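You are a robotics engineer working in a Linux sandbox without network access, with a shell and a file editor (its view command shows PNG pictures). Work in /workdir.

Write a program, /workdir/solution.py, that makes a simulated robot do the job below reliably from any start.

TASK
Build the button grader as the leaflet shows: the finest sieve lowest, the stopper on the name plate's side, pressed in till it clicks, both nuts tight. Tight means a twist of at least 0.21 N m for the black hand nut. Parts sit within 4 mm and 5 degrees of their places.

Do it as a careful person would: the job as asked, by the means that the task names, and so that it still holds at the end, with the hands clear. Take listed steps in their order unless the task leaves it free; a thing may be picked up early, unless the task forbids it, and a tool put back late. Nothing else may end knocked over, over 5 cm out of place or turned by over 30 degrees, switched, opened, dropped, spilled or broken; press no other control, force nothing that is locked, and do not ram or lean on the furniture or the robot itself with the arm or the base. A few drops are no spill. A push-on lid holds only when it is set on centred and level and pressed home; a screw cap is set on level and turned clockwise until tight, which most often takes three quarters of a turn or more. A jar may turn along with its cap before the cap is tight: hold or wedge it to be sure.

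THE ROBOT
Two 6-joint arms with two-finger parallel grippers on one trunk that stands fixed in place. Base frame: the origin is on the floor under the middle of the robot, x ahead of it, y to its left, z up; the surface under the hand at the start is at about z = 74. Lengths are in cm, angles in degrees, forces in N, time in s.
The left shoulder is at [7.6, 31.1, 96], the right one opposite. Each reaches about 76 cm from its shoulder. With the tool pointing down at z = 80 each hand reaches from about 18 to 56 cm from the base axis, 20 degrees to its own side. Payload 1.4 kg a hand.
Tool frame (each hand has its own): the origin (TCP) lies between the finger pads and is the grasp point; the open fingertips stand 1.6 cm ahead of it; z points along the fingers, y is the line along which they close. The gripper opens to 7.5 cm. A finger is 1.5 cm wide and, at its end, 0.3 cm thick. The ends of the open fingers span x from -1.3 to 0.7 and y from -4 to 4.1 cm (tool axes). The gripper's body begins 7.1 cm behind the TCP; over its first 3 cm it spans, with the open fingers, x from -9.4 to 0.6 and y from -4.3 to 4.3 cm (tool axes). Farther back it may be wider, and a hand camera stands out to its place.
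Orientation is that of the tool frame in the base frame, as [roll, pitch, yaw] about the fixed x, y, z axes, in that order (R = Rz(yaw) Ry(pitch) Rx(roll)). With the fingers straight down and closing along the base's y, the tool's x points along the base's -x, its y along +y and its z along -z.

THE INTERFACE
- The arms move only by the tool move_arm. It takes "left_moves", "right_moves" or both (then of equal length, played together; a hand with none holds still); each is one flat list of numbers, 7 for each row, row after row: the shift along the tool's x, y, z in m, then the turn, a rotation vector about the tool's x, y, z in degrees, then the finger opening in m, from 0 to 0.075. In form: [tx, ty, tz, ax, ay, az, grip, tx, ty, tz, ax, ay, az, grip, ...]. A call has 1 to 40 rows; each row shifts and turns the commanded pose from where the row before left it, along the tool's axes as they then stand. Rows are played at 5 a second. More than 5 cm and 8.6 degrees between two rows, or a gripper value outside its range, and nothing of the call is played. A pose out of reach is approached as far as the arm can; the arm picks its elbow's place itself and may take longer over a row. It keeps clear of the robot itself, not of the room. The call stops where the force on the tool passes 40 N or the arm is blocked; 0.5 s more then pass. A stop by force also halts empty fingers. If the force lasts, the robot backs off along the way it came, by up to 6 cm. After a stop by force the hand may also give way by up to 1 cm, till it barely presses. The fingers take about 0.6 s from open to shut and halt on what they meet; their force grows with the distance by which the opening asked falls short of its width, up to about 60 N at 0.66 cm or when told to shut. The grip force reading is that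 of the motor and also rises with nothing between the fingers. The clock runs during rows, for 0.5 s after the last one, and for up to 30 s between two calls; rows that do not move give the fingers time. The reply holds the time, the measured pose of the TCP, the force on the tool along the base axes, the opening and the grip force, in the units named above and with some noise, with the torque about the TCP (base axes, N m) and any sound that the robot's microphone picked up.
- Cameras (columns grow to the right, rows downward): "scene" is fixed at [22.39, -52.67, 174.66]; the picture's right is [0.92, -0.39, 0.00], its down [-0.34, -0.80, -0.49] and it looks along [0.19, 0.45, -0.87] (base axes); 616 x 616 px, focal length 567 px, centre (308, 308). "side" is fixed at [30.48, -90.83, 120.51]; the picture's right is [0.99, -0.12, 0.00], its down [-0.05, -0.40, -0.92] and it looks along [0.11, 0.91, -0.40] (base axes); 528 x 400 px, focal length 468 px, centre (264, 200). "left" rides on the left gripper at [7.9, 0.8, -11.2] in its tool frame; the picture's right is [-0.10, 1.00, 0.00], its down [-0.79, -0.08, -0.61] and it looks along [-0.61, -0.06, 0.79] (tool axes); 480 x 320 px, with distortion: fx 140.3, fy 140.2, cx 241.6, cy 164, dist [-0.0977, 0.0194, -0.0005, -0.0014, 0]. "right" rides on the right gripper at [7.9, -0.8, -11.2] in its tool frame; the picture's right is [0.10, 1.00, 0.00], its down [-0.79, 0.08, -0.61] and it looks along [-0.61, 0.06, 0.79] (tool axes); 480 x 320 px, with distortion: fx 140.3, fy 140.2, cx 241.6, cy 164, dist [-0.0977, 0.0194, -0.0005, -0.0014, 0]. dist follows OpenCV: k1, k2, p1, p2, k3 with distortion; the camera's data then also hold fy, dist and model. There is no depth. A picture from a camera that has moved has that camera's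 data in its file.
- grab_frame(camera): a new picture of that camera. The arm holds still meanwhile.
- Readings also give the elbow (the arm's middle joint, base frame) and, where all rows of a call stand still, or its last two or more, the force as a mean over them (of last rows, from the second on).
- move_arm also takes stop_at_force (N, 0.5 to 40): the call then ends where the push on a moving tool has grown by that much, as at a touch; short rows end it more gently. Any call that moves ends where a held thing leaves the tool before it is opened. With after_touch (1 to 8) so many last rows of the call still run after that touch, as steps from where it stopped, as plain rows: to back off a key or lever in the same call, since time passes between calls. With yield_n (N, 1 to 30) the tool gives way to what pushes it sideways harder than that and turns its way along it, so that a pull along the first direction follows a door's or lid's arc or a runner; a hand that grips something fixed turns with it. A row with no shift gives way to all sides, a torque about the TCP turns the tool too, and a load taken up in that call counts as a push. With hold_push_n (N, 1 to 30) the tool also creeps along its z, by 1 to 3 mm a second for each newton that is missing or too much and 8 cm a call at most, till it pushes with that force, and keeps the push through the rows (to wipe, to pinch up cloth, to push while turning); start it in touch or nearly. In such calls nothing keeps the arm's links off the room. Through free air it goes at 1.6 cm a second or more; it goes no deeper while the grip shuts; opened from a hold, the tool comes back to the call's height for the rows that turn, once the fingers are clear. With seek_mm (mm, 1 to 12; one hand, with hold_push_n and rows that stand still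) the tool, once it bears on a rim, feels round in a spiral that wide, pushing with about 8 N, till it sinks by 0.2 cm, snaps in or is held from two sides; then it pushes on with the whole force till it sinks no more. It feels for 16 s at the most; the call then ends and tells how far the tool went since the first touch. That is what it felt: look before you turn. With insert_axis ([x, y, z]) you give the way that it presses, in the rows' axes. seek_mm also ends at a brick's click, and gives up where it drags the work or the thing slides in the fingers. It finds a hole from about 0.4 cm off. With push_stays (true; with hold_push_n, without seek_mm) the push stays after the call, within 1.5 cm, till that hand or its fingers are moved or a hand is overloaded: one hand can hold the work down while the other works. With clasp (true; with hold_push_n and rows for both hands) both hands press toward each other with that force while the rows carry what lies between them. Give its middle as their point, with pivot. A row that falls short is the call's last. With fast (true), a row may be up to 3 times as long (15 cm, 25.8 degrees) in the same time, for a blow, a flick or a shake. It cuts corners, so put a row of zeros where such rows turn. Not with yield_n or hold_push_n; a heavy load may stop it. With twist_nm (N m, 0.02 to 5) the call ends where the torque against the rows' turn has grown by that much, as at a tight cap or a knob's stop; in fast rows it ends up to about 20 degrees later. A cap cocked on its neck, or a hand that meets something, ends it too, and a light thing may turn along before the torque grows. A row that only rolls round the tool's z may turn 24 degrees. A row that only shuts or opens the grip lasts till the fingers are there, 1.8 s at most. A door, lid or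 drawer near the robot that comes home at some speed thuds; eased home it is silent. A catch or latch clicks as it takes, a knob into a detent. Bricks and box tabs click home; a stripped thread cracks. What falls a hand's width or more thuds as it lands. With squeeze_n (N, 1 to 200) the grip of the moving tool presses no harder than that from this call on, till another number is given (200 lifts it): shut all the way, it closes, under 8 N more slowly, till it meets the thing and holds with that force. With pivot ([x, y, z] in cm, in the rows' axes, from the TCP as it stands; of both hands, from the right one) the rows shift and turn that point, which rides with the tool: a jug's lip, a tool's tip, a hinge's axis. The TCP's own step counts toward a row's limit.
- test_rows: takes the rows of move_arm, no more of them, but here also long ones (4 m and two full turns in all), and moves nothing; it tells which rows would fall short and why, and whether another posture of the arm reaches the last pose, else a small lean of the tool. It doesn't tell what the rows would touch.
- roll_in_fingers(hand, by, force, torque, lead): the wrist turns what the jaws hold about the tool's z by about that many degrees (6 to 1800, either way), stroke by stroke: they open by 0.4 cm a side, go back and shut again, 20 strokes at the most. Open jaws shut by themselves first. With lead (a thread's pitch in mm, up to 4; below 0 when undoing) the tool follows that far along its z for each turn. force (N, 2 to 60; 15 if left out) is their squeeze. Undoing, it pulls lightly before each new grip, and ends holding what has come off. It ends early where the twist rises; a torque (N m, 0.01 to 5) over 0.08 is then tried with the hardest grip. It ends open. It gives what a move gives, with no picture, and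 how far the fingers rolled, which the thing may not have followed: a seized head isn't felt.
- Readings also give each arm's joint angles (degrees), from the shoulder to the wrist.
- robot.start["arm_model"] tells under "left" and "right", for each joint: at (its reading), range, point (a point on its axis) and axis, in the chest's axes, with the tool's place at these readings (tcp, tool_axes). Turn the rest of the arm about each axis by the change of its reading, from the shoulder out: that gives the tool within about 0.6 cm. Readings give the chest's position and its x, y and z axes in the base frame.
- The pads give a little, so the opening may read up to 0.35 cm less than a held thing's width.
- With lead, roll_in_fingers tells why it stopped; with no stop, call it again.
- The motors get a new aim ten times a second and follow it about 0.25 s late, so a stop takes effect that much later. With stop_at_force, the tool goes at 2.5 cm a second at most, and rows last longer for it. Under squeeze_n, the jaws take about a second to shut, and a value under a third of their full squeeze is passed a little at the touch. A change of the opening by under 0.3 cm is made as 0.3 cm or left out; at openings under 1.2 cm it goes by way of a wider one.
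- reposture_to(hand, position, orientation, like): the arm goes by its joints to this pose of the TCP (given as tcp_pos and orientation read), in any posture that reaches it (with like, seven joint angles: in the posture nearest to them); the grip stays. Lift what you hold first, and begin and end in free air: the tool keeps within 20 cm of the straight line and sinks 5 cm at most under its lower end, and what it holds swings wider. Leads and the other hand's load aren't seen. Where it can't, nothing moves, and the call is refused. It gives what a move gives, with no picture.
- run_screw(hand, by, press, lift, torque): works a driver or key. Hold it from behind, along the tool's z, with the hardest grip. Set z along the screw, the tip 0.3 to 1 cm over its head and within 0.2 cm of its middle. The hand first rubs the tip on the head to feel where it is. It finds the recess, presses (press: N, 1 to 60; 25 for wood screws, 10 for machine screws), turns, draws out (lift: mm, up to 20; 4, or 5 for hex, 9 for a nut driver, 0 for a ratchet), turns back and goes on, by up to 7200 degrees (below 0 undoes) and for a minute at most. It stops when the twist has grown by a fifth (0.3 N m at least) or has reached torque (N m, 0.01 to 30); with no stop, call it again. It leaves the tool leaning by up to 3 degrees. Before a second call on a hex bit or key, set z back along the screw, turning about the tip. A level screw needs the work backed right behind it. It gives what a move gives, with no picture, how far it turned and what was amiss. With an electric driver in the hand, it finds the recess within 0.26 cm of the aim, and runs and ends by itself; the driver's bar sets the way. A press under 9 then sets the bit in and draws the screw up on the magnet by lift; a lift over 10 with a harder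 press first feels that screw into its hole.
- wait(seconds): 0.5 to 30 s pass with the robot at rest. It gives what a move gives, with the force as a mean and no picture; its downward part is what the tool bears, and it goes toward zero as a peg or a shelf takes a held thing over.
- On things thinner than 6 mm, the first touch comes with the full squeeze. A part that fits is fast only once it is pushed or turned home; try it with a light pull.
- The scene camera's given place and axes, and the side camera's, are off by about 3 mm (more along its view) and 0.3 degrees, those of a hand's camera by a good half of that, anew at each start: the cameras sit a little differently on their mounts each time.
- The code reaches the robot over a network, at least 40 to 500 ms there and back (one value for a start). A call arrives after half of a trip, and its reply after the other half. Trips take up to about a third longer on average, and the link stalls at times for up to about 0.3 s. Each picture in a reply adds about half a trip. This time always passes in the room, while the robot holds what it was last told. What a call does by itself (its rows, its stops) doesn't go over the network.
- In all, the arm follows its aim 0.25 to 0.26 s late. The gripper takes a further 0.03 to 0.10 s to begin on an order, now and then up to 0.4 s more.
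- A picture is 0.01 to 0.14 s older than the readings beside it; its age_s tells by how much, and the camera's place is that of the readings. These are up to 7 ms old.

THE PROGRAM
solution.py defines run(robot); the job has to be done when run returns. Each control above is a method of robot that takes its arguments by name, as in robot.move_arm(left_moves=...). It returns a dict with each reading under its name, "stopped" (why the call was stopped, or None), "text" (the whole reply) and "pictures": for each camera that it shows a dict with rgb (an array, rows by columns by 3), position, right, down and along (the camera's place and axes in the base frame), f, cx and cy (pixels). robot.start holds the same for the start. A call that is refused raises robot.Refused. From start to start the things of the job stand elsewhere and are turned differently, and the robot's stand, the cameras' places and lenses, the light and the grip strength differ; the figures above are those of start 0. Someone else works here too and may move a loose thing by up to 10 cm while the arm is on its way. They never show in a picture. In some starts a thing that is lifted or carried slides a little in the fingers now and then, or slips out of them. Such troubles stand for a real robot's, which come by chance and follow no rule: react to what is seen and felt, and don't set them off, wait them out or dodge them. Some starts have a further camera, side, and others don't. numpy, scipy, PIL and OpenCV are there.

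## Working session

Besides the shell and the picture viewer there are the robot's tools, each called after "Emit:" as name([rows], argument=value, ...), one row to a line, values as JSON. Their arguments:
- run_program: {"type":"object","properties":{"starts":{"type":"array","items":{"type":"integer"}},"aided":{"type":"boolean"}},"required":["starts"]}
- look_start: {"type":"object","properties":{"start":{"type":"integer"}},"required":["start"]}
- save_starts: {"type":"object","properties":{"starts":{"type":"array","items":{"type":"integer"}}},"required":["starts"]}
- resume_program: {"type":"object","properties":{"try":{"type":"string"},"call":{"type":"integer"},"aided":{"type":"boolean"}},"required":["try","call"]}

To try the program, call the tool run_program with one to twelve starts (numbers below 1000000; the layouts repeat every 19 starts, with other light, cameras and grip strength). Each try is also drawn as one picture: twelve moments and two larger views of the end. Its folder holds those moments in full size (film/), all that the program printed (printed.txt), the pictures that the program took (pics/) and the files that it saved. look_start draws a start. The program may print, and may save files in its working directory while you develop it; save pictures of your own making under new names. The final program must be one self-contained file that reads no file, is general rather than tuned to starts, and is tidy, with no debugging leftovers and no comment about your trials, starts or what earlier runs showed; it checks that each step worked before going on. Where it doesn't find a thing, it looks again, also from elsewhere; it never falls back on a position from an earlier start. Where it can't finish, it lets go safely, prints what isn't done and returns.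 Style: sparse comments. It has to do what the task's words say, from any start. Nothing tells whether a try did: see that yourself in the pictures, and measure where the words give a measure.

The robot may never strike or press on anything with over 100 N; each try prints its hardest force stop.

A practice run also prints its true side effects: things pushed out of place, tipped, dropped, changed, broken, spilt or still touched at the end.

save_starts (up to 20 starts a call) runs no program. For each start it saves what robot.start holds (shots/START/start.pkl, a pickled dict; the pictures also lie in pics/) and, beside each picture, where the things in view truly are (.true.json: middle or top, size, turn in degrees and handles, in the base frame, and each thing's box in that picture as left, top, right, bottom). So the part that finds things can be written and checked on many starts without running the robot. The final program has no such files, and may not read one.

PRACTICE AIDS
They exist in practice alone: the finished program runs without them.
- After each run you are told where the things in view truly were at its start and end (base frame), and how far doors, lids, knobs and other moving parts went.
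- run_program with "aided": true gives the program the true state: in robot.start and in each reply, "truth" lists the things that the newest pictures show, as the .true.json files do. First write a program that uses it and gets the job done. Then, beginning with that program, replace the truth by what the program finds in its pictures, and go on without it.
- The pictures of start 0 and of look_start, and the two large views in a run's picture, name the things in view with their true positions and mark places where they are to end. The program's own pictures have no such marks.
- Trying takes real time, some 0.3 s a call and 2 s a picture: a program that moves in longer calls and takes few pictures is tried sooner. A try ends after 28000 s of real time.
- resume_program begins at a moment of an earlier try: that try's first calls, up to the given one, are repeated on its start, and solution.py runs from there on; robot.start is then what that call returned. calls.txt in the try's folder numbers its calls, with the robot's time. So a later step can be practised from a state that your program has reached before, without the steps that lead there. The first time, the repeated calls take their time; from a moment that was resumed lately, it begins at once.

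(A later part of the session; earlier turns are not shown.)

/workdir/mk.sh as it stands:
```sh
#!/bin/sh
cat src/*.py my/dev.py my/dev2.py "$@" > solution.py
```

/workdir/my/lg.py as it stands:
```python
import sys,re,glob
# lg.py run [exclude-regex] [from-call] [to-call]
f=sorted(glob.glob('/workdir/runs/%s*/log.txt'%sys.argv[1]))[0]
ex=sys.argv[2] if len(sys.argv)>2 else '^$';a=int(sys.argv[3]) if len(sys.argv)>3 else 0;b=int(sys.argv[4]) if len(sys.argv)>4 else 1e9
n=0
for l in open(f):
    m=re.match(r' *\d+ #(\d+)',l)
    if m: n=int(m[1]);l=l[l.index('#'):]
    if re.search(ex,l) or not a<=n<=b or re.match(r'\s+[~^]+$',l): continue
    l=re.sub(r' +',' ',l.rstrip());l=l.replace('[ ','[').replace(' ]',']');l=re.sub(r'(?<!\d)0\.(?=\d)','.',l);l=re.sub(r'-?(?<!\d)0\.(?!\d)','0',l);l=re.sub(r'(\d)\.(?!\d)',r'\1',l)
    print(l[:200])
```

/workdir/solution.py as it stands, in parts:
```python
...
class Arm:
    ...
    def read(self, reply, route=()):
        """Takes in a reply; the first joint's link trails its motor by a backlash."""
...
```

```bash
cd /workdir && python3 my/lg.py 048_start82 'stops so far|STATE|reach' | sed -n '45,100p' | cut -c1-220
```

```text
#128 sight black [453 306] rel [24.95 38.25 3.72 .18 -.45 -115.55] TRUE [24.56 38.27 3.7] -25.0 1 hand [-.18 -.09 .04 -.31 .16 .44]
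#131 let_go
#134 sight black [370 342] rel [25.16 38.25 .01 -.01 .04 -115.36] TRUE [24.76 38.37 0] -25.0 0
#134 pulls [[-1.0, -4.0, -7.0], [1.0, -8.0, .0], [-1.0, -4.0, -7.0], [1.0, -7.0, 4.0]] [60.39 9.68 39.36] [42.62 -2.33 85.19] [40.06 1.2]
#134 set_aside bar
#134 detour bar 8.0
#134 pick bar [44.2 11.4 89.9] left 1.2 (15, -2)
#136 sight bar [140 0] rel [-11.36 11.61 .02 .07 .04 -129.41] TRUE [-12.38 16.97 -.01] -128.0 0
#136 TROUBLE the bar is not where it was
#136 recover
#139 == red
#142 search []
#142 detour red 4.6
#142 pick red [64.7 -16.1 70.6] right .9 (25, -1, -1.5)
#144 sight red [329 305] rel [-13.09 -22.61 .03 -.02 .03 31.33] TRUE [-12.91 -22.62 0] -148.0 0
#147 sight red [313 285] rel [-13.09 -22.61 .03 -.01 .01 31.33] TRUE [-12.91 -22.62 0] -148.0 0
#151 width .73
#152 sight red [273 241] rel [-13.09 -22.64 .03 -.03 -.04 31.04] TRUE [-12.83 -22.68 0] -148.0 0
#154 sight red [273 249] rel [-13.11 -22.59 3.42 .26 -.15 31.42] TRUE [-12.91 -22.62 3.4] -148.0 0 hand [-.02 -.05 -.09 .02 -.38 .13]
#154 set_down [46 -8.1 132.4]
#157 sight red [467 426] rel [-22.51 -4.73 3.17 -.21 .52 92.51] TRUE [-22.46 -4.85 3.2] -87.0 1 hand [-.02 -.04 -.08 .06 -.17 .06]
#160 let_go
#163 sight red [321 305] rel [-22.39 -4.57 .03 -.02 -.01 92.89] TRUE [-22.33 -4.69 0] -87.0 0
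#163 pick red [46 -8.1 132.3] left 3.6 (30, 1, 0)
#166 sight red [360 322] rel [-22.39 -4.54 .03 -.03 -.02 -87.1] TRUE [-22.33 -4.69 0] -87.0 0
#169 sight red [347 317] rel [-22.38 -4.55 .02 -.07 -.01 -87.1] TRUE [-22.33 -4.69 0] -87.0 0
#173 width .73
#174 sight red [295 269] rel [-22.28 -4.58 .02 -.22 .02 -87.19] TRUE [-22.19 -4.68 0] -87.0 0
#176 sight red [294 269] rel [-22.29 -4.61 3.64 -.37 .16 -87.35] TRUE [-22.19 -4.68 3.6] -87.0 0 hand [-.03 .1 .14 -.35 .01 -.25]
#176 nest
#180 sight red [368 266] rel [.26 -.27 9.03 -1.18 -.2 .07] TRUE [-.03 .28 8.6] 1.0 0 hand [-.02 .1 .09 -.49 .14 -.27]
#184 sight red [338 241] rel [-.6 -.28 7.16 -2.8 2.83 -.3] TRUE [-.63 -.14 7.2] .0 4 hand [-.02 .1 .09 -.47 .09 -.21]
#191 sight red [347 247] rel [-.37 -.3 7.19 -2.85 2.25 -.01] TRUE [-.41 -.18 7.2] 1.0 3 hand [-.03 .11 .1 -.42 .09 -.13]
#195 sight red [355 257] rel [.18 .07 6.41 -.74 -.65 .13] TRUE [.13 .16 6.4] 1.0 1 hand [.01 .1 .09 -.43 -.05 -.07]
#195 wiggle
#198 sight red [351 244] rel [.11 -.19 6.21 -1.23 -.32 .34] TRUE [.01 -.14 6.2] 1.0 1 hand [.01 .08 .13 -.69 .05 -.06]
#203 sight red [359 263] rel [.36 -.27 7.23 -3.04 -3.24 -.01] TRUE [.16 -.13 7.2] 1.0 4 hand [-.02 .09 .12 -.62 .24 -.03]
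#207 sight red [357 256] rel [.17 -.25 6.91 -1.72 -.59 .15] TRUE [.01 -.14 6.9] 1.0 1 hand [-.01 .1 .11 -.56 .26 -.04]
#207 wiggle
#210 sight red [347 241] rel [.1 -.46 6.7 -1.63 -.21 .22] TRUE [.11 -.34 6.7] 1.0 1 hand [-.08 .1 .16 -.66 .55 .04]
#218 sight red [347 249] rel [-.33 -.5 7.82 -3.15 3.14 .11] TRUE [-.31 -.39 7.9] 1.0 4 hand [-.04 .1 .14 -.67 .52 .01]
#225 sight red [345 252] rel [-.3 -.46 7.69 -2.94 3.06 -.05] TRUE [-.33 -.25 7.7] .0 4 hand [-.03 .1 .12 -.62 .5 0]
#229 sight red [359 254] rel [.35 -.15 6.36 -.94 -.54 .3] TRUE [.36 -.03 6.3] 1.0 1 hand [-.09 .12 .12 -.39 .63 .05]
#229 wiggle
#232 sight red [346 239] rel [.15 -.49 6.23 -1.37 -.62 -.03] TRUE [.04 -.42 6.3] 1.0 1 hand [-.02 .09 .13 -.7 .49 .07]
#240 sight red [359 255] rel [.41 -.38 6.95 -.94 -1.27 .32] TRUE [.25 -.33 7] 1.0 1 hand [-.02 .1 .12 -.66 .52 .03]
#247 sight red [357 259] rel [.45 -.46 7.17 -1.11 -1.35 .29] TRUE [.33 -.39 7.2] 1.0 1 hand [-.01 .1 .11 -.61 .52 0]
#252 sight red [358 264] rel [.54 -.61 7.32 -1.36 -1.43 .44] TRUE [.4 -.46 7.4] 1.0 2 hand [-.02 .1 .1 -.56 .56 -.03]
#256 sight red [348 247] rel [.12 -.11 6.17 -.65 -.57 -.07] TRUE [0 0 6.2] 1.0 1 hand [-.01 .1 .1 -.61 .55 -.05]
#256 wiggle
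#259 sight red [347 245] rel [.12 -.29 6.17 -1.32 -.25 -.11] TRUE [.01 -.14 6.2] 1.0 1 hand [-.02 .08 .15 -.93 .67 -.1]
#265 sight red [345 248] rel [-.36 -.3 7.42 -2.95 3.16 -.61] TRUE [-.34 -.11 7.5] .0 4 hand [-.03 .08 .13 -.9 .8 -.12]
#269 sight red [350 258] rel [.09 -.01 6.44 -.75 -.1 -.17] TRUE [.06 .08 6.5] 1.0 0 hand [-.01 .09 .1 -.83 .78 -.19]
#269 wiggle
#272 sight red [343 246] rel [.03 -.25 6.32 -.79 -.19 -.31] TRUE [-.13 -.16 6.4] .0 0 hand [0 .08 .11 -.91 .91 -.13]
#278 sight red [360 270] rel [.51 -.46 7.58 -1.27 -1.2 .42] TRUE [.33 -.39 7.6] 1.0 1 hand [-.01 .09 .1 -.81 .93 -.11]
```

```bash
cd /workdir && ./mk.sh my/r1.py && python3 -c "import ast;ast.parse(open('solution.py').read())" && cat my/r1.py | head -80
```

```text
def run(robot):
    m=Builder(Proxy(robot))
    try:
        m.build();say('DONE');print('DONE')
    except Exception as why: say(traceback.format_exc());print(traceback.format_exc()[-150:]);m.give_up(why)
```

Emit:
run_program(starts=[72,73,74,75,76,77,78,79,80,81,83,84], aided=true)

```text
start 72: the program ran to its end; ended at 1482 s after 663 calls; force stops 0; side effects: none; picture: runs/049_start72/film.png
truly, at the start (base frame, cm): grader base middle [53.1, 8.4, 86.4], turned -94.0 degrees; white catch pan middle [58.4, 49.7, 75.5], turned 86.0 degrees; red sieve middle [49.7, -13.7, 75.5], turned -64.0 degrees; yellow sieve middle [39.5, 31.3, 75.5], turned 9.0 degrees; green sieve middle [64.6, -34.5, 75.5], turned 77.0 degrees; blue sieve middle [41.7, 48.7, 75.5], turned 72.0 degrees; black sieve middle [33.5, -11.7, 75.5], turned -82.0 degrees; wooden lid middle [57.5, 32.4, 75.5], turned -106.0 degrees; cross bar middle [35.5, 13.7, 74.6], turned -131.0 degrees; rubber buffer middle [63.7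, -5.1, 74.5], turned 171.0 degrees; rubber buffer middle [34.9, -24.7, 74.5], turned -20.0 degrees; orange stopper middle [35.9, -37.7, 75.1], turned -153.0 degrees; black hand nut middle [42.0, -42.3, 74.8], turned 101.0 degrees; black hand nut middle [51.0, -41.0, 74.8], turned 18.0 degrees
truly, at the end (base frame, cm): grader base middle [43.8, 3.2, 86.4], turned -111.0 degrees; white catch pan middle [43.9, 3.2, 78.8], turned -21.0 degrees; red sieve middle [43.9, 3.2, 81.3], turned -21.0 degrees; yellow sieve middle [43.9, 3.3, 83.8], turned -111.0 degrees; green sieve middle [43.9, 3.3, 86.3], turned 159.0 degrees; blue sieve middle [43.8, 3.3, 88.8], turned -21.0 degrees; black sieve middle [43.8, 3.3, 91.3], turned -111.0 degrees; wooden lid middle [43.7, 3.2, 93.8], turned -111.0 degrees; cross bar middle [43.8, 3.3, 96.1], turned -111.0 degrees; rubber buffer middle [47.1, 11.8, 97.2], turned -158.0 degrees; rubber buffer middle [40.4, -5.4, 97.2], turned 24.0 degrees; orange stopper middle [40.9, 4.3, 93.9], turned 176.0 degrees; black hand nut middle [47.1, 11.7, 98.5], turned -167.0 degrees; black hand nut middle [40.5, -5.4, 98.5], turned 91.0 degrees
DONE

start 73: the program ran to its end; ended at 724 s after 344 calls; force stops 0; side effects: none; picture: runs/049_start73/film.png
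truly, at the start (base frame, cm): grader base middle [48.7, 4.8, 86.4], turned -88.0 degrees; white catch pan middle [59.8, 45.6, 75.5], turned 23.0 degrees; red sieve middle [53.1, -16.7, 75.5], turned -169.0 degrees; yellow sieve middle [34.2, 28.2, 75.5], turned -137.0 degrees; green sieve middle [52.8, -37.8, 75.5], turned -32.0 degrees; blue sieve middle [32.4, 49.5, 75.5], turned -20.0 degrees; black sieve middle [37.4, -16.1, 75.5], turned -96.0 degrees; wooden lid middle [53.3, 26.1, 75.5], turned -101.0 degrees; cross bar middle [32.0, 5.1, 74.6], turned 94.0 degrees; rubber buffer middle [40.7, -48.6, 74.5], turned -178.0 degrees; rubber buffer middle [25.4, -13.3, 74.5], turned 52.0 degrees; orange stopper middle [34.8, -38.2, 75.1], turned 153.0 degrees; black hand nut middle [37.5, -26.0, 74.8], turned -111.0 degrees; black hand nut middle [30.1, -30.4, 74.8], turned 27.0 degrees
truly, at the end (base frame, cm): grader base middle [39.0, -0.2, 86.4], turned -124.0 degrees; white catch pan middle [39.1, -0.2, 78.8], turned -124.0 degrees; red sieve middle [39.2, -0.2, 81.3], turned -124.0 degrees; yellow sieve middle [39.2, -0.1, 83.8], turned 146.0 degrees; green sieve middle [39.1, -0.1, 86.3], turned 56.0 degrees; blue sieve middle [39.1, -0.1, 88.8], turned 146.0 degrees; black sieve middle [39.1, -0.1, 91.3], turned -124.0 degrees; wooden lid middle [39.2, -0.1, 93.8], turned -124.0 degrees; cross bar middle [38.4, 43.0, 74.6], turned -170.0 degrees; rubber buffer middle [40.7, -48.6, 74.5], turned -178.0 degrees; rubber buffer middle [25.4, -13.3, 74.5], turned 52.0 degrees; orange stopper middle [34.8, -38.2, 75.1], turned 153.0 degrees; black hand nut middle [37.5, -26.0, 74.8], turned -111.0 degrees; black hand nut middle [30.1, -30.4, 74.8],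 turned 27.0 degrees
Setback: the right hand is held back
Setback: the right hand is held back
Setback: the right hand is held back
Setback: the right hand is held back
Setback: the right hand is held back
Setback: the right hand is held back
**k)
  File "solution.py", line 1324, in reach
    raise Trouble(f"the {arm.name} hand is held back")
<run_path>.Trouble: the right hand is held back

Stopped: the right hand is held back
Not done: fitting stopper, bar, buffer, buffer, nut, nut

start 74: the program ran to its end; ended at 1627 s after 743 calls; force stops 0; side effects: none; picture: runs/049_start74/film.png
truly, at the start (base frame, cm): grader base middle [47.5, 14.9, 86.4], turned 87.0 degrees; white catch pan middle [52.2, 56.1, 75.5], turned -69.0 degrees; red sieve middle [48.8, -7.2, 75.5], turned 7.0 degrees; yellow sieve middle [25.9, 34.9, 75.5], turned 62.0 degrees; green sieve middle [53.0, -23.1, 75.5], turned -127.0 degrees; blue sieve middle [34.0, 55.9, 75.5], turned 35.0 degrees; black sieve middle [33.9, -9.1, 75.5], turned -91.0 degrees; wooden lid middle [42.5, 36.2, 75.5], turned -103.0 degrees; cross bar middle [30.5, 13.4, 74.6], turned -104.0 degrees; rubber buffer middle [39.4, -22.3, 74.5], turned 76.0 degrees; rubber buffer middle [40.2, -34.0, 74.5], turned 32.0 degrees; orange stopper middle [39.7, -28.0, 75.1], turned 136.0 degrees; black hand nut middle [19.7, 9.7, 74.8], turned 1.0 degrees; black hand nut middle [21.6, -21.1, 74.8], turned 147.0 degrees
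truly, at the end (base frame, cm): grader base middle [39.4, 4.2, 86.4], turned 70.0 degrees; white catch pan middle [39.5, 4.3, 78.8], turned 160.0 degrees; red sieve middle [39.6, 4.3, 81.3], turned -20.0 degrees; yellow sieve middle [39.6, 4.2, 83.8], turned -110.0 degrees; green sieve middle [39.6, 4.3, 86.3], turned -109.0 degrees; blue sieve middle [39.5, 4.3, 88.8], turned -109.0 degrees; black sieve middle [39.5, 4.3, 91.3], turned -109.0 degrees; wooden lid middle [39.4, 4.2, 93.8], turned 71.0 degrees; cross bar middle [39.5, 4.3, 96.1], turned -110.0 degrees; rubber buffer middle [42.5, 12.8, 97.2], turned 46.0 degrees; rubber buffer middle [36.2, -4.4, 97.2], turned 110.0 degrees; orange stopper middle [42.2, 3.3, 93.9], turned -165.0 degrees; black hand nut middle [36.3, -4.4, 98.5], turned 48.0 degrees; black hand nut middle [42.5, 12.9, 98.5], turned -144.0 degrees
Setback: the green is not where it was
DONE

start 75: the program ran to its end; ended at 1531 s after 678 calls; force stops 0; side effects: none; picture: runs/049_start75/film.png
truly, at the start (base frame, cm): grader base middle [49.3, 3.9, 86.4], turned -97.0 degrees; white catch pan middle [56.8, 50.1, 75.5], turned -112.0 degrees; red sieve middle [58.3, -17.7, 75.5], turned -85.0 degrees; yellow sieve middle [37.4, 26.1, 75.5], turned 23.0 degrees; green sieve middle [63.2, -33.1, 75.5], turned -111.0 degrees; blue sieve middle [35.7, 43.4, 75.5], turned -157.0 degrees; black sieve middle [43.4, -17.7, 75.5], turned -93.0 degrees; wooden lid middle [60.6, 31.6, 75.5], turned 175.0 degrees; cross bar middle [34.3, 4.9, 74.6], turned -71.0 degrees; rubber buffer middle [30.1, -30.2, 74.5], turned 154.0 degrees; rubber buffer middle [61.4, -44.0, 74.5], turned 168.0 degrees; orange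 stopper middle [30.4, -22.7, 75.1], turned 78.0 degrees; black hand nut middle [42.8, -30.7, 74.8], turned 123.0 degrees; black hand nut middle [32.7, -14.5, 74.8], turned -165.0 degrees
truly, at the end (base frame, cm): grader base middle [41.9, -2.3, 86.4], turned -82.0 degrees; white catch pan middle [41.9, -2.3, 78.8], turned -172.0 degrees; red sieve middle [41.9, -2.3, 81.3], turned 8.0 degrees; yellow sieve middle [41.9, -2.3, 83.8], turned -82.0 degrees; green sieve middle [41.8, -2.4, 86.3], turned -82.0 degrees; blue sieve middle [41.8, -2.5, 88.8], turned 98.0 degrees; black sieve middle [41.8, -2.4, 91.3], turned -82.0 degrees; wooden lid middle [41.9, -2.4, 93.8], turned -82.0 degrees; cross bar middle [41.9, -2.4, 96.1], turned -82.0 degrees; rubber buffer middle [40.6, 6.7, 97.2], turned -178.0 degrees; rubber buffer middle [43.1, -11.5, 97.2], turned -103.0 degrees; orange stopper middle [38.9, -2.8, 93.9], turned 155.0 degrees; black hand nut middle [43.1, -11.5, 98.5], turned 173.0 degrees; black hand nut middle [40.6, 6.8, 98.5], turned 163.0 degrees
DONE

start 76: the program ran to its end; ended at 1504 s after 726 calls; force stops 0; side effects: none; picture: runs/049_start76/film.png
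truly, at the start (base frame, cm): grader base middle [49.3, 14.6, 86.4], turned -84.0 degrees; white catch pan middle [64.0, 55.2, 75.5], turned 103.0 degrees; red sieve middle [60.8, -7.1, 75.5], turned 95.0 degrees; yellow sieve middle [45.7, 37.6, 75.5], turned -83.0 degrees; green sieve middle [72.7, -22.5, 75.5], turned 113.0 degrees; blue sieve middle [47.2, 53.6, 75.5], turned -122.0 degrees; black sieve middle [44.1, -6.2, 75.5], turned -91.0 degrees; wooden lid middle [60.6, 34.4, 75.5], turned -94.0 degrees; cross bar middle [29.7, 25.6, 74.6], turned 91.0 degrees; rubber buffer middle [38.4, -40.3, 74.5], turned -65.0 degrees; rubber buffer middle [30.8, -2.6, 74.5], turned 49.0 degrees; orange stopper middle [33.0, -22.9, 75.1], turned -157.0 degrees; black hand nut middle [33.2, -12.1, 74.8], turned -123.0 degrees; black hand nut middle [48.9, -21.3, 74.8], turned -140.0 degrees
truly, at the end (base frame, cm): grader base middle [43.8, 1.5, 86.4], turned -95.0 degrees; white catch pan middle [43.9, 1.5, 78.8], turned -5.0 degrees; red sieve middle [44.0, 1.6, 81.3], turned 175.0 degrees; yellow sieve middle [44.0, 1.6, 83.8], turned 176.0 degrees; green sieve middle [43.9, 1.6, 86.3], turned 176.0 degrees; blue sieve middle [43.8, 1.6, 88.8], turned 86.0 degrees; black sieve middle [43.8, 1.5, 91.3], turned -94.0 degrees; wooden lid middle [43.8, 1.5, 93.8], turned -95.0 degrees; cross bar middle [43.9, 1.6, 96.1], turned 85.0 degrees; rubber buffer middle [43.1, -7.7, 97.2], turned 42.0 degrees; rubber buffer middle [44.6, 10.6, 97.2], turned 29.0 degrees; orange stopper middle [40.8, 1.8, 93.9], turned 178.0 degrees; black hand nut middle [44.5, 10.6, 98.5], turned -145.0 degrees; black hand nut middle [43.0, -7.7, 98.5], turned -101.0 degrees
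Setback: a move was stopped: stopped in row 6 (left hand): the held thing left the tool; the commanded pose is now the measured one
DONE

start 77: the program ran to its end; ended at 1496 s after 711 calls; force stops 0; side effects: none; picture: runs/049_start77/film.png
truly, at the start (base frame, cm): grader base middle [45.1, 9.4, 86.4], turned 177.0 degrees; white catch pan middle [54.7, 48.4, 75.5], turned -120.0 degrees; red sieve middle [50.5, -8.3, 75.5], turned 109.0 degrees; yellow sieve middle [31.0, 32.3, 75.5], turned 70.0 degrees; green sieve middle [36.2, -28.8, 75.5], turned 170.0 degrees; blue sieve middle [35.6, 56.3, 75.5], turned 83.0 degrees; black sieve middle [27.1, -13.8, 75.5], turned 165.0 degrees; wooden lid middle [49.1, 26.3, 75.5], turned -66.0 degrees; cross bar middle [23.2, 7.0, 74.6], turned 112.0 degrees; rubber buffer middle [32.0, -39.1, 74.5], turned 179.0 degrees; rubber buffer middle [49.9, -23.9, 74.5], turned 158.0 degrees; orange stopper middle [37.6, -7.7, 75.1], turned 22.0 degrees; black hand nut middle [20.9, -26.5, 74.8], turned 179.0 degrees; black hand nut middle [22.1, -32.1, 74.8], turned 153.0 degrees
truly, at the end (base frame, cm): grader base middle [34.8, 2.6, 86.4], turned -155.0 degrees; white catch pan middle [34.9, 2.7, 78.8], turned -155.0 degrees; red sieve middle [34.9, 2.6, 81.3], turned -155.0 degrees; yellow sieve middle [34.9, 2.7, 83.8], turned 116.0 degrees; green sieve middle [34.8, 2.7, 86.3], turned -154.0 degrees; blue sieve middle [34.7, 2.7, 88.8], turned 26.0 degrees; black sieve middle [34.7, 2.8, 91.3], turned -64.0 degrees; wooden lid middle [34.8, 2.8, 93.8], turned -154.0 degrees; cross bar middle [34.8, 2.6, 96.1], turned 25.0 degrees; rubber buffer middle [43.1, 6.6, 97.2],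 turned -97.0 degrees; rubber buffer middle [26.4, -1.3, 97.2], turned 169.0 degrees; orange stopper middle [33.5, 5.5, 93.9], turned 28.0 degrees; black hand nut middle [43.1, 6.6, 98.5], turned -145.0 degrees; black hand nut middle [26.5, -1.3, 98.5], turned -143.0 degrees
DONE

start 78: the program ran to its end; ended at 1633 s after 720 calls; force stops 0; side effects: none; picture: runs/049_start78/film.png
truly, at the start (base frame, cm): grader base middle [43.4, 12.6, 86.4], turned -172.0 degrees; white catch pan middle [47.8, 63.7, 75.5], turned -179.0 degrees; red sieve middle [47.4, -4.4, 75.5], turned -98.0 degrees; yellow sieve middle [34.2, 33.6, 75.5], turned 0.0 degrees; green sieve middle [41.1, -29.1, 75.5], turned -178.0 degrees; blue sieve middle [30.8, 53.0, 75.5], turned 104.0 degrees; black sieve middle [28.5, -5.4, 75.5], turned -74.0 degrees; wooden lid middle [49.7, 38.9, 75.5], turned 78.0 degrees; cross bar middle [26.7, 15.5, 74.6], turned -86.0 degrees; rubber buffer middle [61.7, -10.5, 74.5], turned -121.0 degrees; rubber buffer middle [39.6, -18.0, 74.5], turned -171.0 degrees; orange stopper middle [18.1, -2.2, 75.1], turned 82.0 degrees; black hand nut middle [21.1, 15.4, 74.8], turned -172.0 degrees; black hand nut middle [24.0, -17.8, 74.8], turned 116.0 degrees
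truly, at the end (base frame, cm): grader base middle [36.5, 2.0, 86.4], turned -133.0 degrees; white catch pan middle [36.5, 2.1, 78.8], turned -133.0 degrees; red sieve middle [36.5, 2.1, 81.3], turned -43.0 degrees; yellow sieve middle [36.6, 2.1, 83.8], turned 48.0 degrees; green sieve middle [36.7, 2.1, 86.3], turned -132.0 degrees; blue sieve middle [36.6, 2.1, 88.8], turned 137.0 degrees; black sieve middle [36.5, 2.2, 91.3], turned 47.0 degrees; wooden lid middle [36.4, 2.2, 93.8], turned -133.0 degrees; cross bar middle [36.5, 2.0, 96.1], turned -133.0 degrees; rubber buffer middle [42.7, 8.7, 97.2], turned -85.0 degrees; rubber buffer middle [30.2, -4.8, 97.2], turned -132.0 degrees; orange stopper middle [34.2, 4.2, 93.9], turned 12.0 degrees; black hand nut middle [42.7, 8.8, 98.5], turned 150.0 degrees; black hand nut middle [30.2, -4.7, 98.5], turned 158.0 degrees
Setback: the stopper is not where it was
DONE

start 79: the program ran to its end; ended at 1534 s after 690 calls; force stops 0; side effects: none; picture: runs/049_start79/film.png
truly, at the start (base frame, cm): grader base middle [45.7, 6.4, 86.4], turned -90.0 degrees; white catch pan middle [59.8, 42.5, 75.5], turned -62.0 degrees; red sieve middle [59.4, -15.9, 75.5], turned 171.0 degrees; yellow sieve middle [34.6, 30.9, 75.5], turned -76.0 degrees; green sieve middle [56.6, -39.0, 75.5], turned -39.0 degrees; blue sieve middle [34.0, 47.2, 75.5], turned 167.0 degrees; black sieve middle [37.3, -16.2, 75.5], turned -11.0 degrees; wooden lid middle [59.8, 26.1, 75.5], turned -84.0 degrees; cross bar middle [30.2, 10.8, 74.6], turned -63.0 degrees; rubber buffer middle [40.6, -27.4, 74.5], turned -148.0 degrees; rubber buffer middle [32.6, -33.6, 74.5], turned 17.0 degrees; orange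 stopper middle [39.9, -47.0, 75.1], turned -104.0 degrees; black hand nut middle [27.3, -29.6, 74.8], turned -136.0 degrees; black hand nut middle [35.1, -28.1, 74.8], turned 30.0 degrees
truly, at the end (base frame, cm): grader base middle [41.4, 6.0, 86.4], turned -112.0 degrees; white catch pan middle [41.4, 6.0, 78.8], turned 158.0 degrees; red sieve middle [41.4, 6.0, 81.3], turned 158.0 degrees; yellow sieve middle [41.4, 5.9, 83.8], turned 158.0 degrees; green sieve middle [41.5, 6.0, 86.3], turned 67.0 degrees; blue sieve middle [41.5, 5.9, 88.8], turned 68.0 degrees; black sieve middle [41.4, 6.0, 91.3], turned -22.0 degrees; wooden lid middle [41.3, 5.9, 93.8], turned -112.0 degrees; cross bar middle [41.3, 5.9, 96.1], turned -112.0 degrees; rubber buffer middle [37.9, -2.5, 97.2], turned -90.0 degrees; rubber buffer middle [44.8, 14.5, 97.2], turned 145.0 degrees; orange stopper middle [38.6, 7.1, 93.9], turned -16.0 degrees; black hand nut middle [44.9, 14.5, 98.5], turned -56.0 degrees; black hand nut middle [37.9, -2.5, 98.5], turned 86.0 degrees
DONE

start 80: the program ran to its end; ended at 1682 s after 798 calls; force stops 0; side effects: none; picture: runs/049_start80/film.png
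truly, at the start (base frame, cm): grader base middle [58.4, -0.9, 86.4], turned -100.0 degrees; white catch pan middle [68.5, 40.5, 75.5], turned -123.0 degrees; red sieve middle [66.3, -22.6, 75.5], turned 92.0 degrees; yellow sieve middle [44.1, 23.2, 75.5], turned -88.0 degrees; green sieve middle [64.8, -45.3, 75.5], turned 11.0 degrees; blue sieve middle [43.2, 38.4, 75.5], turned -107.0 degrees; black sieve middle [47.0, -21.0, 75.5], turned -90.0 degrees; wooden lid middle [63.7, 21.3, 75.5], turned -155.0 degrees; cross bar middle [40.3, 1.8, 74.6], turned -67.0 degrees; rubber buffer middle [39.7, -29.9, 74.5], turned 104.0 degrees; rubber buffer middle [45.3, -12.0, 74.5], turned 99.0 degrees; orange stopper middle [42.2, -41.5, 75.1], turned -173.0 degrees; black hand nut middle [45.5, -32.0, 74.8], turned -115.0 degrees; black hand nut middle [35.0, -13.4, 74.8], turned -110.0 degrees
truly, at the end (base frame, cm): grader base middle [44.3, -2.1, 86.4], turned -83.0 degrees; white catch pan middle [44.4, -2.1, 78.8], turned -173.0 degrees; red sieve middle [44.4, -2.1, 81.3], turned -173.0 degrees; yellow sieve middle [44.3, -2.1, 83.8], turned -83.0 degrees; green sieve middle [44.3, -2.1, 86.3], turned 97.0 degrees; blue sieve middle [44.2, -2.1, 88.8], turned -83.0 degrees; black sieve middle [44.1, -2.1, 91.3], turned -83.0 degrees; wooden lid middle [44.1, -2.0, 93.8], turned -83.0 degrees; cross bar middle [44.2, -2.2, 96.1], turned -84.0 degrees; rubber buffer middle [45.3, -11.3, 97.2], turned 142.0 degrees; rubber buffer middle [43.2, 7.0, 97.2], turned 67.0 degrees; orange stopper middle [41.1, -2.4, 93.9], turned -146.0 degrees; black hand nut middle [45.3, -11.3, 98.5], turned -88.0 degrees; black hand nut middle [43.3, 7.0, 98.5], turned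 -141.0 degrees
Setback: the green is not where it was
Setback: the buffer is not where it was
Setback: the buffer is not where it was
DONE

start 81: the program ran to its end; ended at 1730 s after 760 calls; force stops 0; side effects: none; picture: runs/049_start81/film.png
truly, at the start (base frame, cm): grader base middle [53.3, 16.7, 86.4], turned -91.0 degrees; white catch pan middle [76.0, 49.1, 75.5], turned -130.0 degrees; red sieve middle [62.6, -5.5, 75.5], turned -106.0 degrees; yellow sieve middle [39.1, 39.1, 75.5], turned -96.0 degrees; green sieve middle [47.2, -30.4, 75.5], turned -161.0 degrees; blue sieve middle [38.5, 56.5, 75.5], turned 172.0 degrees; black sieve middle [36.1, -12.6, 75.5], turned -1.0 degrees; wooden lid middle [60.1, 39.3, 75.5], turned -85.0 degrees; cross bar middle [35.5, 18.2, 74.6], turned -81.0 degrees; rubber buffer middle [30.8, -23.2, 74.5], turned -87.0 degrees; rubber buffer middle [38.4, -0.6, 74.5], turned -131.0 degrees; orange stopper middle [50.7, -1.0, 75.1], turned -151.0 degrees; black hand nut middle [72.9, -25.2, 74.8], turned 9.0 degrees; black hand nut middle [51.5, -15.6, 74.8], turned -37.0 degrees
truly, at the end (base frame, cm): grader base middle [42.5, 8.2, 86.4], turned -120.0 degrees; white catch pan middle [42.5, 8.3, 78.8], turned 150.0 degrees; red sieve middle [42.5, 8.3, 81.3], turned -30.0 degrees; yellow sieve middle [42.6, 8.4, 83.8], turned 150.0 degrees; green sieve middle [42.5, 8.3, 86.3], turned -121.0 degrees; blue sieve middle [42.5, 8.3, 88.8], turned 59.0 degrees; black sieve middle [42.6, 8.2, 91.3], turned 59.0 degrees; wooden lid middle [42.6, 8.2, 93.8], turned -121.0 degrees; cross bar middle [42.5, 8.2, 96.1], turned -120.0 degrees; rubber buffer middle [47.1, 16.1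, 97.2], turned 23.0 degrees; rubber buffer middle [37.8, 0.3, 97.2], turned -108.0 degrees; orange stopper middle [40.0, 9.8, 93.9], turned -152.0 degrees; black hand nut middle [47.1, 16.1, 98.5], turned 84.0 degrees; black hand nut middle [37.8, 0.3, 98.5], turned 18.0 degrees
DONE

start 83: the program ran to its end; ended at 1529 s after 692 calls; force stops 0; side effects: none; picture: runs/049_start83/film.png
truly, at the start (base frame, cm): grader base middle [53.4, 6.1, 86.4], turned -95.0 degrees; white catch pan middle [74.3, 44.9, 75.5], turned -162.0 degrees; red sieve middle [45.9, -27.4, 75.5], turned -113.0 degrees; yellow sieve middle [42.8, 28.0, 75.5], turned -88.0 degrees; green sieve middle [71.6, -32.3, 75.5], turned 110.0 degrees; blue sieve middle [45.1, 47.7, 75.5], turned -3.0 degrees; black sieve middle [35.7, -8.0, 75.5], turned -30.0 degrees; wooden lid middle [58.7, 31.8, 75.5], turned -92.0 degrees; cross bar middle [31.7, 22.8, 74.6], turned -97.0 degrees; rubber buffer middle [43.4, -45.6, 74.5], turned 180.0 degrees; rubber buffer middle [64.2, -18.0, 74.5], turned 89.0 degrees; orange stopper middle [38.5, 13.2, 75.1], turned -122.0 degrees; black hand nut middle [33.4, 5.9, 74.8], turned 8.0 degrees; black hand nut middle [57.3, -32.1, 74.8], turned 16.0 degrees
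truly, at the end (base frame, cm): grader base middle [41.7, -0.6, 86.4], turned -104.0 degrees; white catch pan middle [41.7, -0.5, 78.8], turned 166.0 degrees; red sieve middle [41.8, -0.4, 81.3], turned -14.0 degrees; yellow sieve middle [41.7, -0.4, 83.8], turned 166.0 degrees; green sieve middle [41.7, -0.4, 86.3], turned 166.0 degrees; blue sieve middle [41.7, -0.5, 88.8], turned -104.0 degrees; black sieve middle [41.6, -0.5, 91.3], turned -104.0 degrees; wooden lid middle [41.5, -0.5, 93.8], turned -104.0 degrees; cross bar middle [41.6, -0.4, 96.1], turned -104.0 degrees; rubber buffer middle [39.4, -9.5, 97.2], turned -94.0 degrees; rubber buffer middle [43.9, 8.4, 97.2], turned 128.0 degrees; orange stopper middle [38.6, 0.2, 93.9], turned 174.0 degrees; black hand nut middle [44.0, 8.4, 98.5], turned 28.0 degrees; black hand nut middle [39.5, -9.5, 98.5], turned 76.0 degrees
DONE

start 84: the program ran to its end; ended at 1673 s after 692 calls; force stops 0; side effects: none; picture: runs/049_start84/film.png
truly, at the start (base frame, cm): grader base middle [39.1, 19.6, 86.4], turned -95.0 degrees; white catch pan middle [53.8, 61.2, 75.5], turned -126.0 degrees; red sieve middle [50.0, -2.2, 75.5], turned -116.0 degrees; yellow sieve middle [30.0, 41.3, 75.5], turned -70.0 degrees; green sieve middle [34.5, -30.9, 75.5], turned 25.0 degrees; blue sieve middle [35.0, 70.5, 75.5], turned -81.0 degrees; black sieve middle [30.6, -3.8, 75.5], turned -45.0 degrees; wooden lid middle [47.3, 39.8, 75.5], turned -92.0 degrees; cross bar middle [51.7, 20.5, 74.6], turned 99.0 degrees; rubber buffer middle [19.3, -0.1, 74.5], turned -107.0 degrees; rubber buffer middle [23.5, -29.5, 74.5], turned 131.0 degrees; orange stopper middle [23.4, -19.8, 75.1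], turned -101.0 degrees; black hand nut middle [50.2, -14.8, 74.8], turned 136.0 degrees; black hand nut middle [45.9, -21.4, 74.8], turned -126.0 degrees
truly, at the end (base frame, cm): grader base middle [36.8, 13.0, 86.4], turned -107.0 degrees; white catch pan middle [36.9, 13.0, 78.8], turned 74.0 degrees; red sieve middle [36.9, 13.0, 81.3], turned -106.0 degrees; yellow sieve middle [37.0, 12.9, 83.8], turned 164.0 degrees; green sieve middle [36.9, 13.0, 86.3], turned 74.0 degrees; blue sieve middle [37.0, 13.0, 88.8], turned 164.0 degrees; black sieve middle [37.0, 12.9, 91.3], turned -106.0 degrees; wooden lid middle [37.0, 12.9, 93.8], turned -106.0 degrees; cross bar middle [37.0, 13.1, 96.1], turned 73.0 degrees; rubber buffer middle [34.2, 4.1, 97.2], turned 24.0 degrees; rubber buffer middle [39.5, 21.7, 97.2], turned -88.0 degrees; orange stopper middle [34.1, 13.7, 93.9], turned -28.0 degrees; black hand nut middle [39.5, 21.8, 98.5], turned -153.0 degrees; black hand nut middle [34.2, 4.2, 98.5], turned -60.0 degrees
Setback: the green is not where it was
DONE
```

```bash
cd /workdir; python3 my/lg.py 049_start73 'stops so far|STATE|stack true' | grep -n -A70 "== stopper" | head -110 | cut -c1-220
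```

```text
156:#307 == stopper
157-#307 pick stopper [35.9 -38.7 0] right 5.3 0
158-#310 sight stopper [41 32] rel [33.95 17.77 -.06 -.11 -.07 -156.15] TRUE [33.85 17.77 .09] -83.0 0
159-#311 TROUBLE the right hand is held back
160-#311 recover
161:#314 == stopper
162-#314 pick stopper [35.9 -38.6 80] right 5.5 0
163-#316 sight stopper [41 34] rel [33.91 17.79 -.06 .06 .11 143.85] TRUE [33.85 17.77 .09] -83.0 0
164-#317 TROUBLE the right hand is held back
165-#317 recover
166:#320 == stopper
167-#320 pick stopper [35.9 -38.6 20] right 5.7 0
168-#322 sight stopper [39 33] rel [33.91 17.76 -.06 -.11 -.02 -96.16] TRUE [33.85 17.77 .09] -83.0 0
169-#323 TROUBLE the right hand is held back
170-#323 recover
171:#326 == stopper
172-#326 pick stopper [35.9 -38.6 140] right 6.3 0
173-#328 sight stopper [31 27] rel [33.97 17.76 -.06 -.02 .13 93.84] TRUE [33.85 17.77 .09] -83.0 0
174-#329 TROUBLE the right hand is held back
175-#329 recover
176:#332 == stopper
177-#332 pick stopper [35.8 -38.6 -30] right 6.7 -5
178-#334 sight stopper [25 18] rel [33.9 17.74 -.06 -.12 .02 -46.16] TRUE [33.85 17.77 .09] -83.0 0
179-#335 TROUBLE the right hand is held back
180-#335 recover
181:#338 == stopper
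182-#338 pick stopper [35.9 -38.5 -170] right 8.1 25
183-#340 sight stopper [56 52] rel [33.9 17.75 -.06 -.09 .07 3.84] TRUE [33.85 17.77 .09] -83.0 0
184-#341 TROUBLE the right hand is held back
185-#341 Traceback (most recent call last):
186- File "solution.py", line 2318, in run
187- m.build();say('DONE');print('DONE')
188- File "solution.py", line 2177, in build
189- self.step()
190- File "solution.py", line 2266, in g
191- r=f(s,*a,**k)
192- File "solution.py", line 2169, in step
193- self.install(kind, seat)
194- File "solution.py", line 2048, in install
195- arm = self.arms["left"] if self.begun else self.put_in(kind, seat)
196- File "solution.py", line 2030, in put_in
197- arm = self.fetch(kind, seat, plan)
198- File "solution.py", line 1607, in fetch
199- self.pick(thing, move)
200- File "solution.py", line 2266, in g
201- r=f(s,*a,**k)
202- File "solution.py", line 1525, in pick
203- self.reach(arm, over(thing.W @ approach, height), .12 + .04 * height)
204- File "solution.py", line 2266, in g
205- r=f(s,*a,**k)
206- File "solution.py", line 1324, in reach
207- raise Trouble(f"the {arm.name} hand is held back")
208-<run_path>.Trouble: the right hand is held back
209-
210-#341 recover
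```

View /workdir/runs/049_start73/film.png

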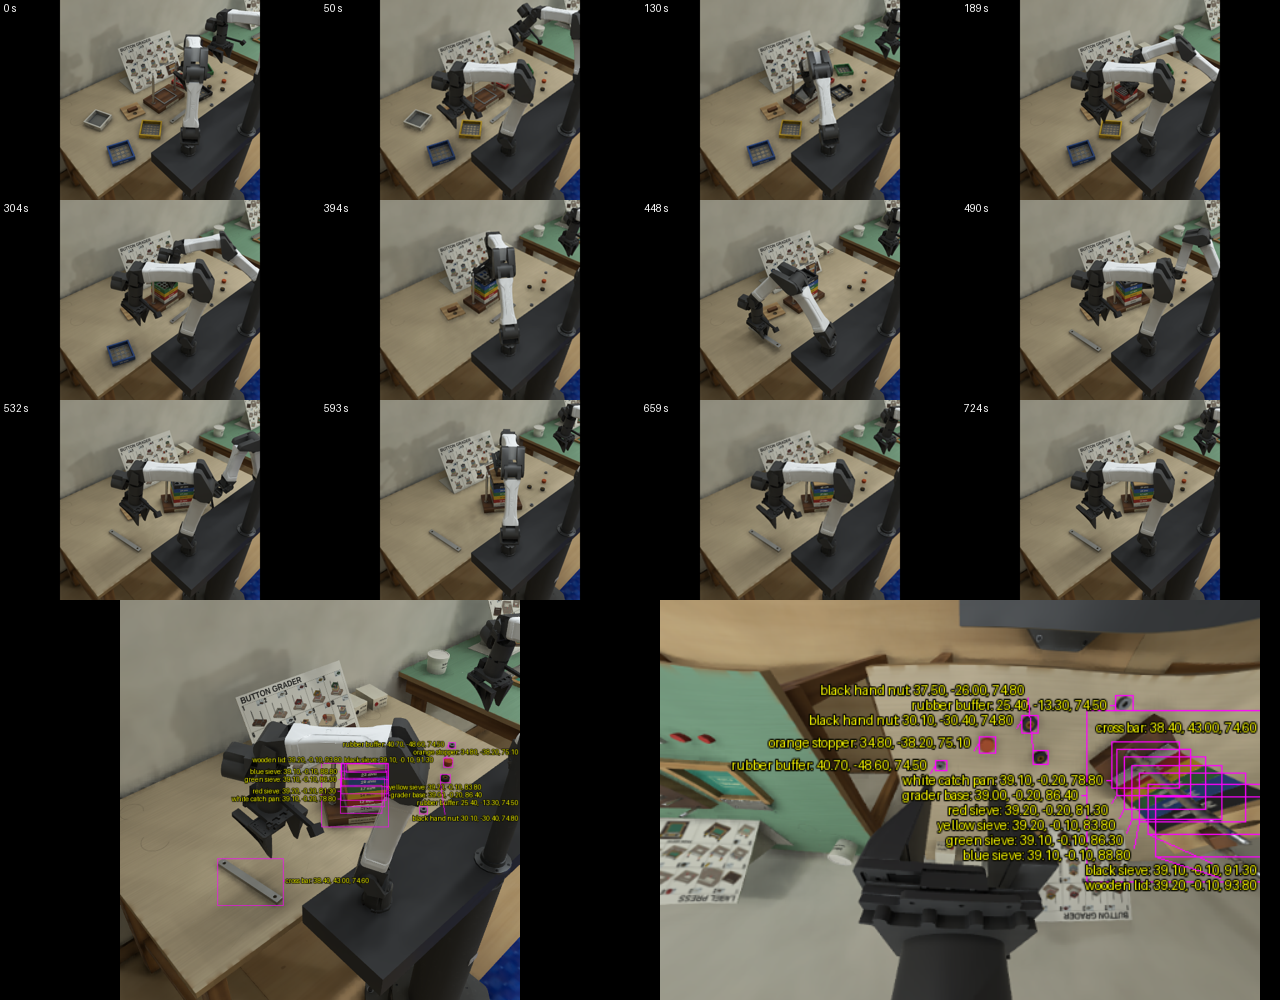

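```bash
cd /workdir && ls runs/049_start73 | head -30; sed -n '305,316p' runs/049_start73/calls.txt | cut -c1-300; cat my/dev.py | head -120
```

```text
calls.txt
cen109.pkl
cen138.pkl
cen164.pkl
cen192.pkl
cen290.pkl
cen55.pkl
cen82.pkl
film
film.png
log.txt
o0032_left.jpg
o0034_left.jpg
o0038_left.jpg
o0040_left.jpg
o0044_left.jpg
o0044_scene.jpg
o0051_left.jpg
o0051_scene.jpg
o0055_left.jpg
o0055_scene.jpg
o0059_left.jpg
o0059_scene.jpg
o0062_right.jpg
o0064_right.jpg
o0068_right.jpg
o0070_right.jpg
o0074_right.jpg
o0074_scene.jpg
o0078_right.jpg
305 621.6 s move_arm
306 621.8 s grab_frame
307 622.2 s grab_frame
308 629.5 s move_arm
309 633.7 s move_arm
310 634.0 s grab_frame
311 636.9 s move_arm
312 638.9 s move_arm
313 639.1 s grab_frame
314 643.2 s move_arm
315 648.2 s move_arm
316 648.5 s grab_frame

# ---- dev hooks
import pickle, time, traceback, os
np.set_printoptions(precision=2,suppress=True,linewidth=200)
LOG=open('log.txt','a',buffering=1);T0=time.time();CALLS=[0]
def say(*a): print('%4.0f #%d'%(time.time()-T0,CALLS[0]),*a,file=LOG)
def draw(e,k=2):
    im=cv2.resize(e.view.rgb[:,:,::-1].astype(np.uint8),None,fx=k,fy=k,interpolation=cv2.INTER_CUBIC)
    if len(e.owner):
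        W=np.array([b.W for b in e.bodies])[e.owner];uv=e.view.project(np.einsum('nij,nj->ni',W[:,:3,:3],e.local)+W[:,:3,3])
        for u,h in zip(uv,e.match): cv2.circle(im,tuple(int(round(((x+.5)*k-.5)*16)) for x in u),10,(0,255,0) if h>.5 else (0,255,255) if h>.15 else (0,0,255),-1,cv2.LINE_AA,4)
    return im
NAME={'grader base':'base','white catch pan':'white','wooden lid':'lid','cross bar':'bar','rubber buffer':'buffer','orange stopper':'stopper','black hand nut':'nut'}
class Proxy:
    def __init__(s,r): s.r=r;s.start=r.start;s.Refused=r.Refused;s.truth=None
    def __getattr__(s,n):
        f=getattr(s.r,n)
        def g(**k):
            CALLS[0]+=1;o=f(**k)
            if o.get('truth'): s.truth=o['truth']
            if o.get('stopped'): say('STOPPED',o['stopped'])
            for l in o.get('text','').split('\n'):
                if n!='grab_frame' and not l.startswith(('clock','left_','right_','chest','left joints','right joints')): say('TEXT',l)
            return o
        return g
_look=World.look
def look(s,*n,**k):
    r=_look(s,*n,**k)
    if s.things and s.table is not None:
        for name,e in zip(n,s.belief.edges): cv2.imwrite('o%04d_%s.jpg'%(CALLS[0],name),draw(e),[cv2.IMWRITE_JPEG_QUALITY,88])
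    return r
World.look=look
def true_rel(m,kind,near=None):
    """true centre of a thing in the true base's frame, yaw against the base, tilt"""
    tr=m.robot.truth or [];T=[t for t in tr if NAME.get(t['name'],t['name'].split()[0])==kind and 'box' not in t['name']]
    b=[t for t in tr if t['name']=='grader base']
    if b: m.tb=flat(*b[0]['centre'][:2],TABLE,b[0]['yaw'])
    if not T or not hasattr(m,'tb'): return None
    t=min(T,key=lambda t:norm(np.array(t['centre'])-near)) if near is not None else T[0]
    return apply(inv(m.tb),t['centre']),round(wrap(t['yaw']-yaw_of(m.tb)),1),t.get('tilt')
def save_state(m,name):
    r=m.robot;m.robot=m.world.robot=None;v=m.world.views;m.world.views=v[-2:];e=m.belief.edges;m.belief.edges=None
    ids={id(s):k for k,s in SHAPES.items()}
    class P(pickle.Pickler):
        def persistent_id(s,o):
            if id(o) in ids: return ('shape',ids[id(o)])
            if isinstance(o,type) and globals().get(o.__name__) is o and o.__module__==Body.__module__: return ('class',o.__name__)
        def reducer_override(s,o):
            if type(o).__module__==Body.__module__ and not isinstance(o,(type,tuple)) and hasattr(o,'__dict__'): return (object.__new__,(type(o),),o.__dict__)
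            return NotImplemented
    try: P(open(name+'.pkl','wb')).dump((CALLS[0],m.__dict__))
    except Exception as x: say('save failed',x)
    m.robot=m.world.robot=r;m.world.views=v;m.belief.edges=e;say('STATE',name)
def load_state(cls,robot,path):
    class U(pickle.Unpickler):
        def persistent_load(s,p): return SHAPES[p[1]] if p[0]=='shape' else globals()[p[1]]
    m=object.__new__(cls);CALLS[0],d=U(open(path,'rb')).load();m.__dict__.update(d);m.robot=m.world.robot=robot
    for a in m.arms.values(): a.__dict__.setdefault("trail",np.zeros((0,6)));a.__dict__.setdefault("adrift",False)
    return m
```

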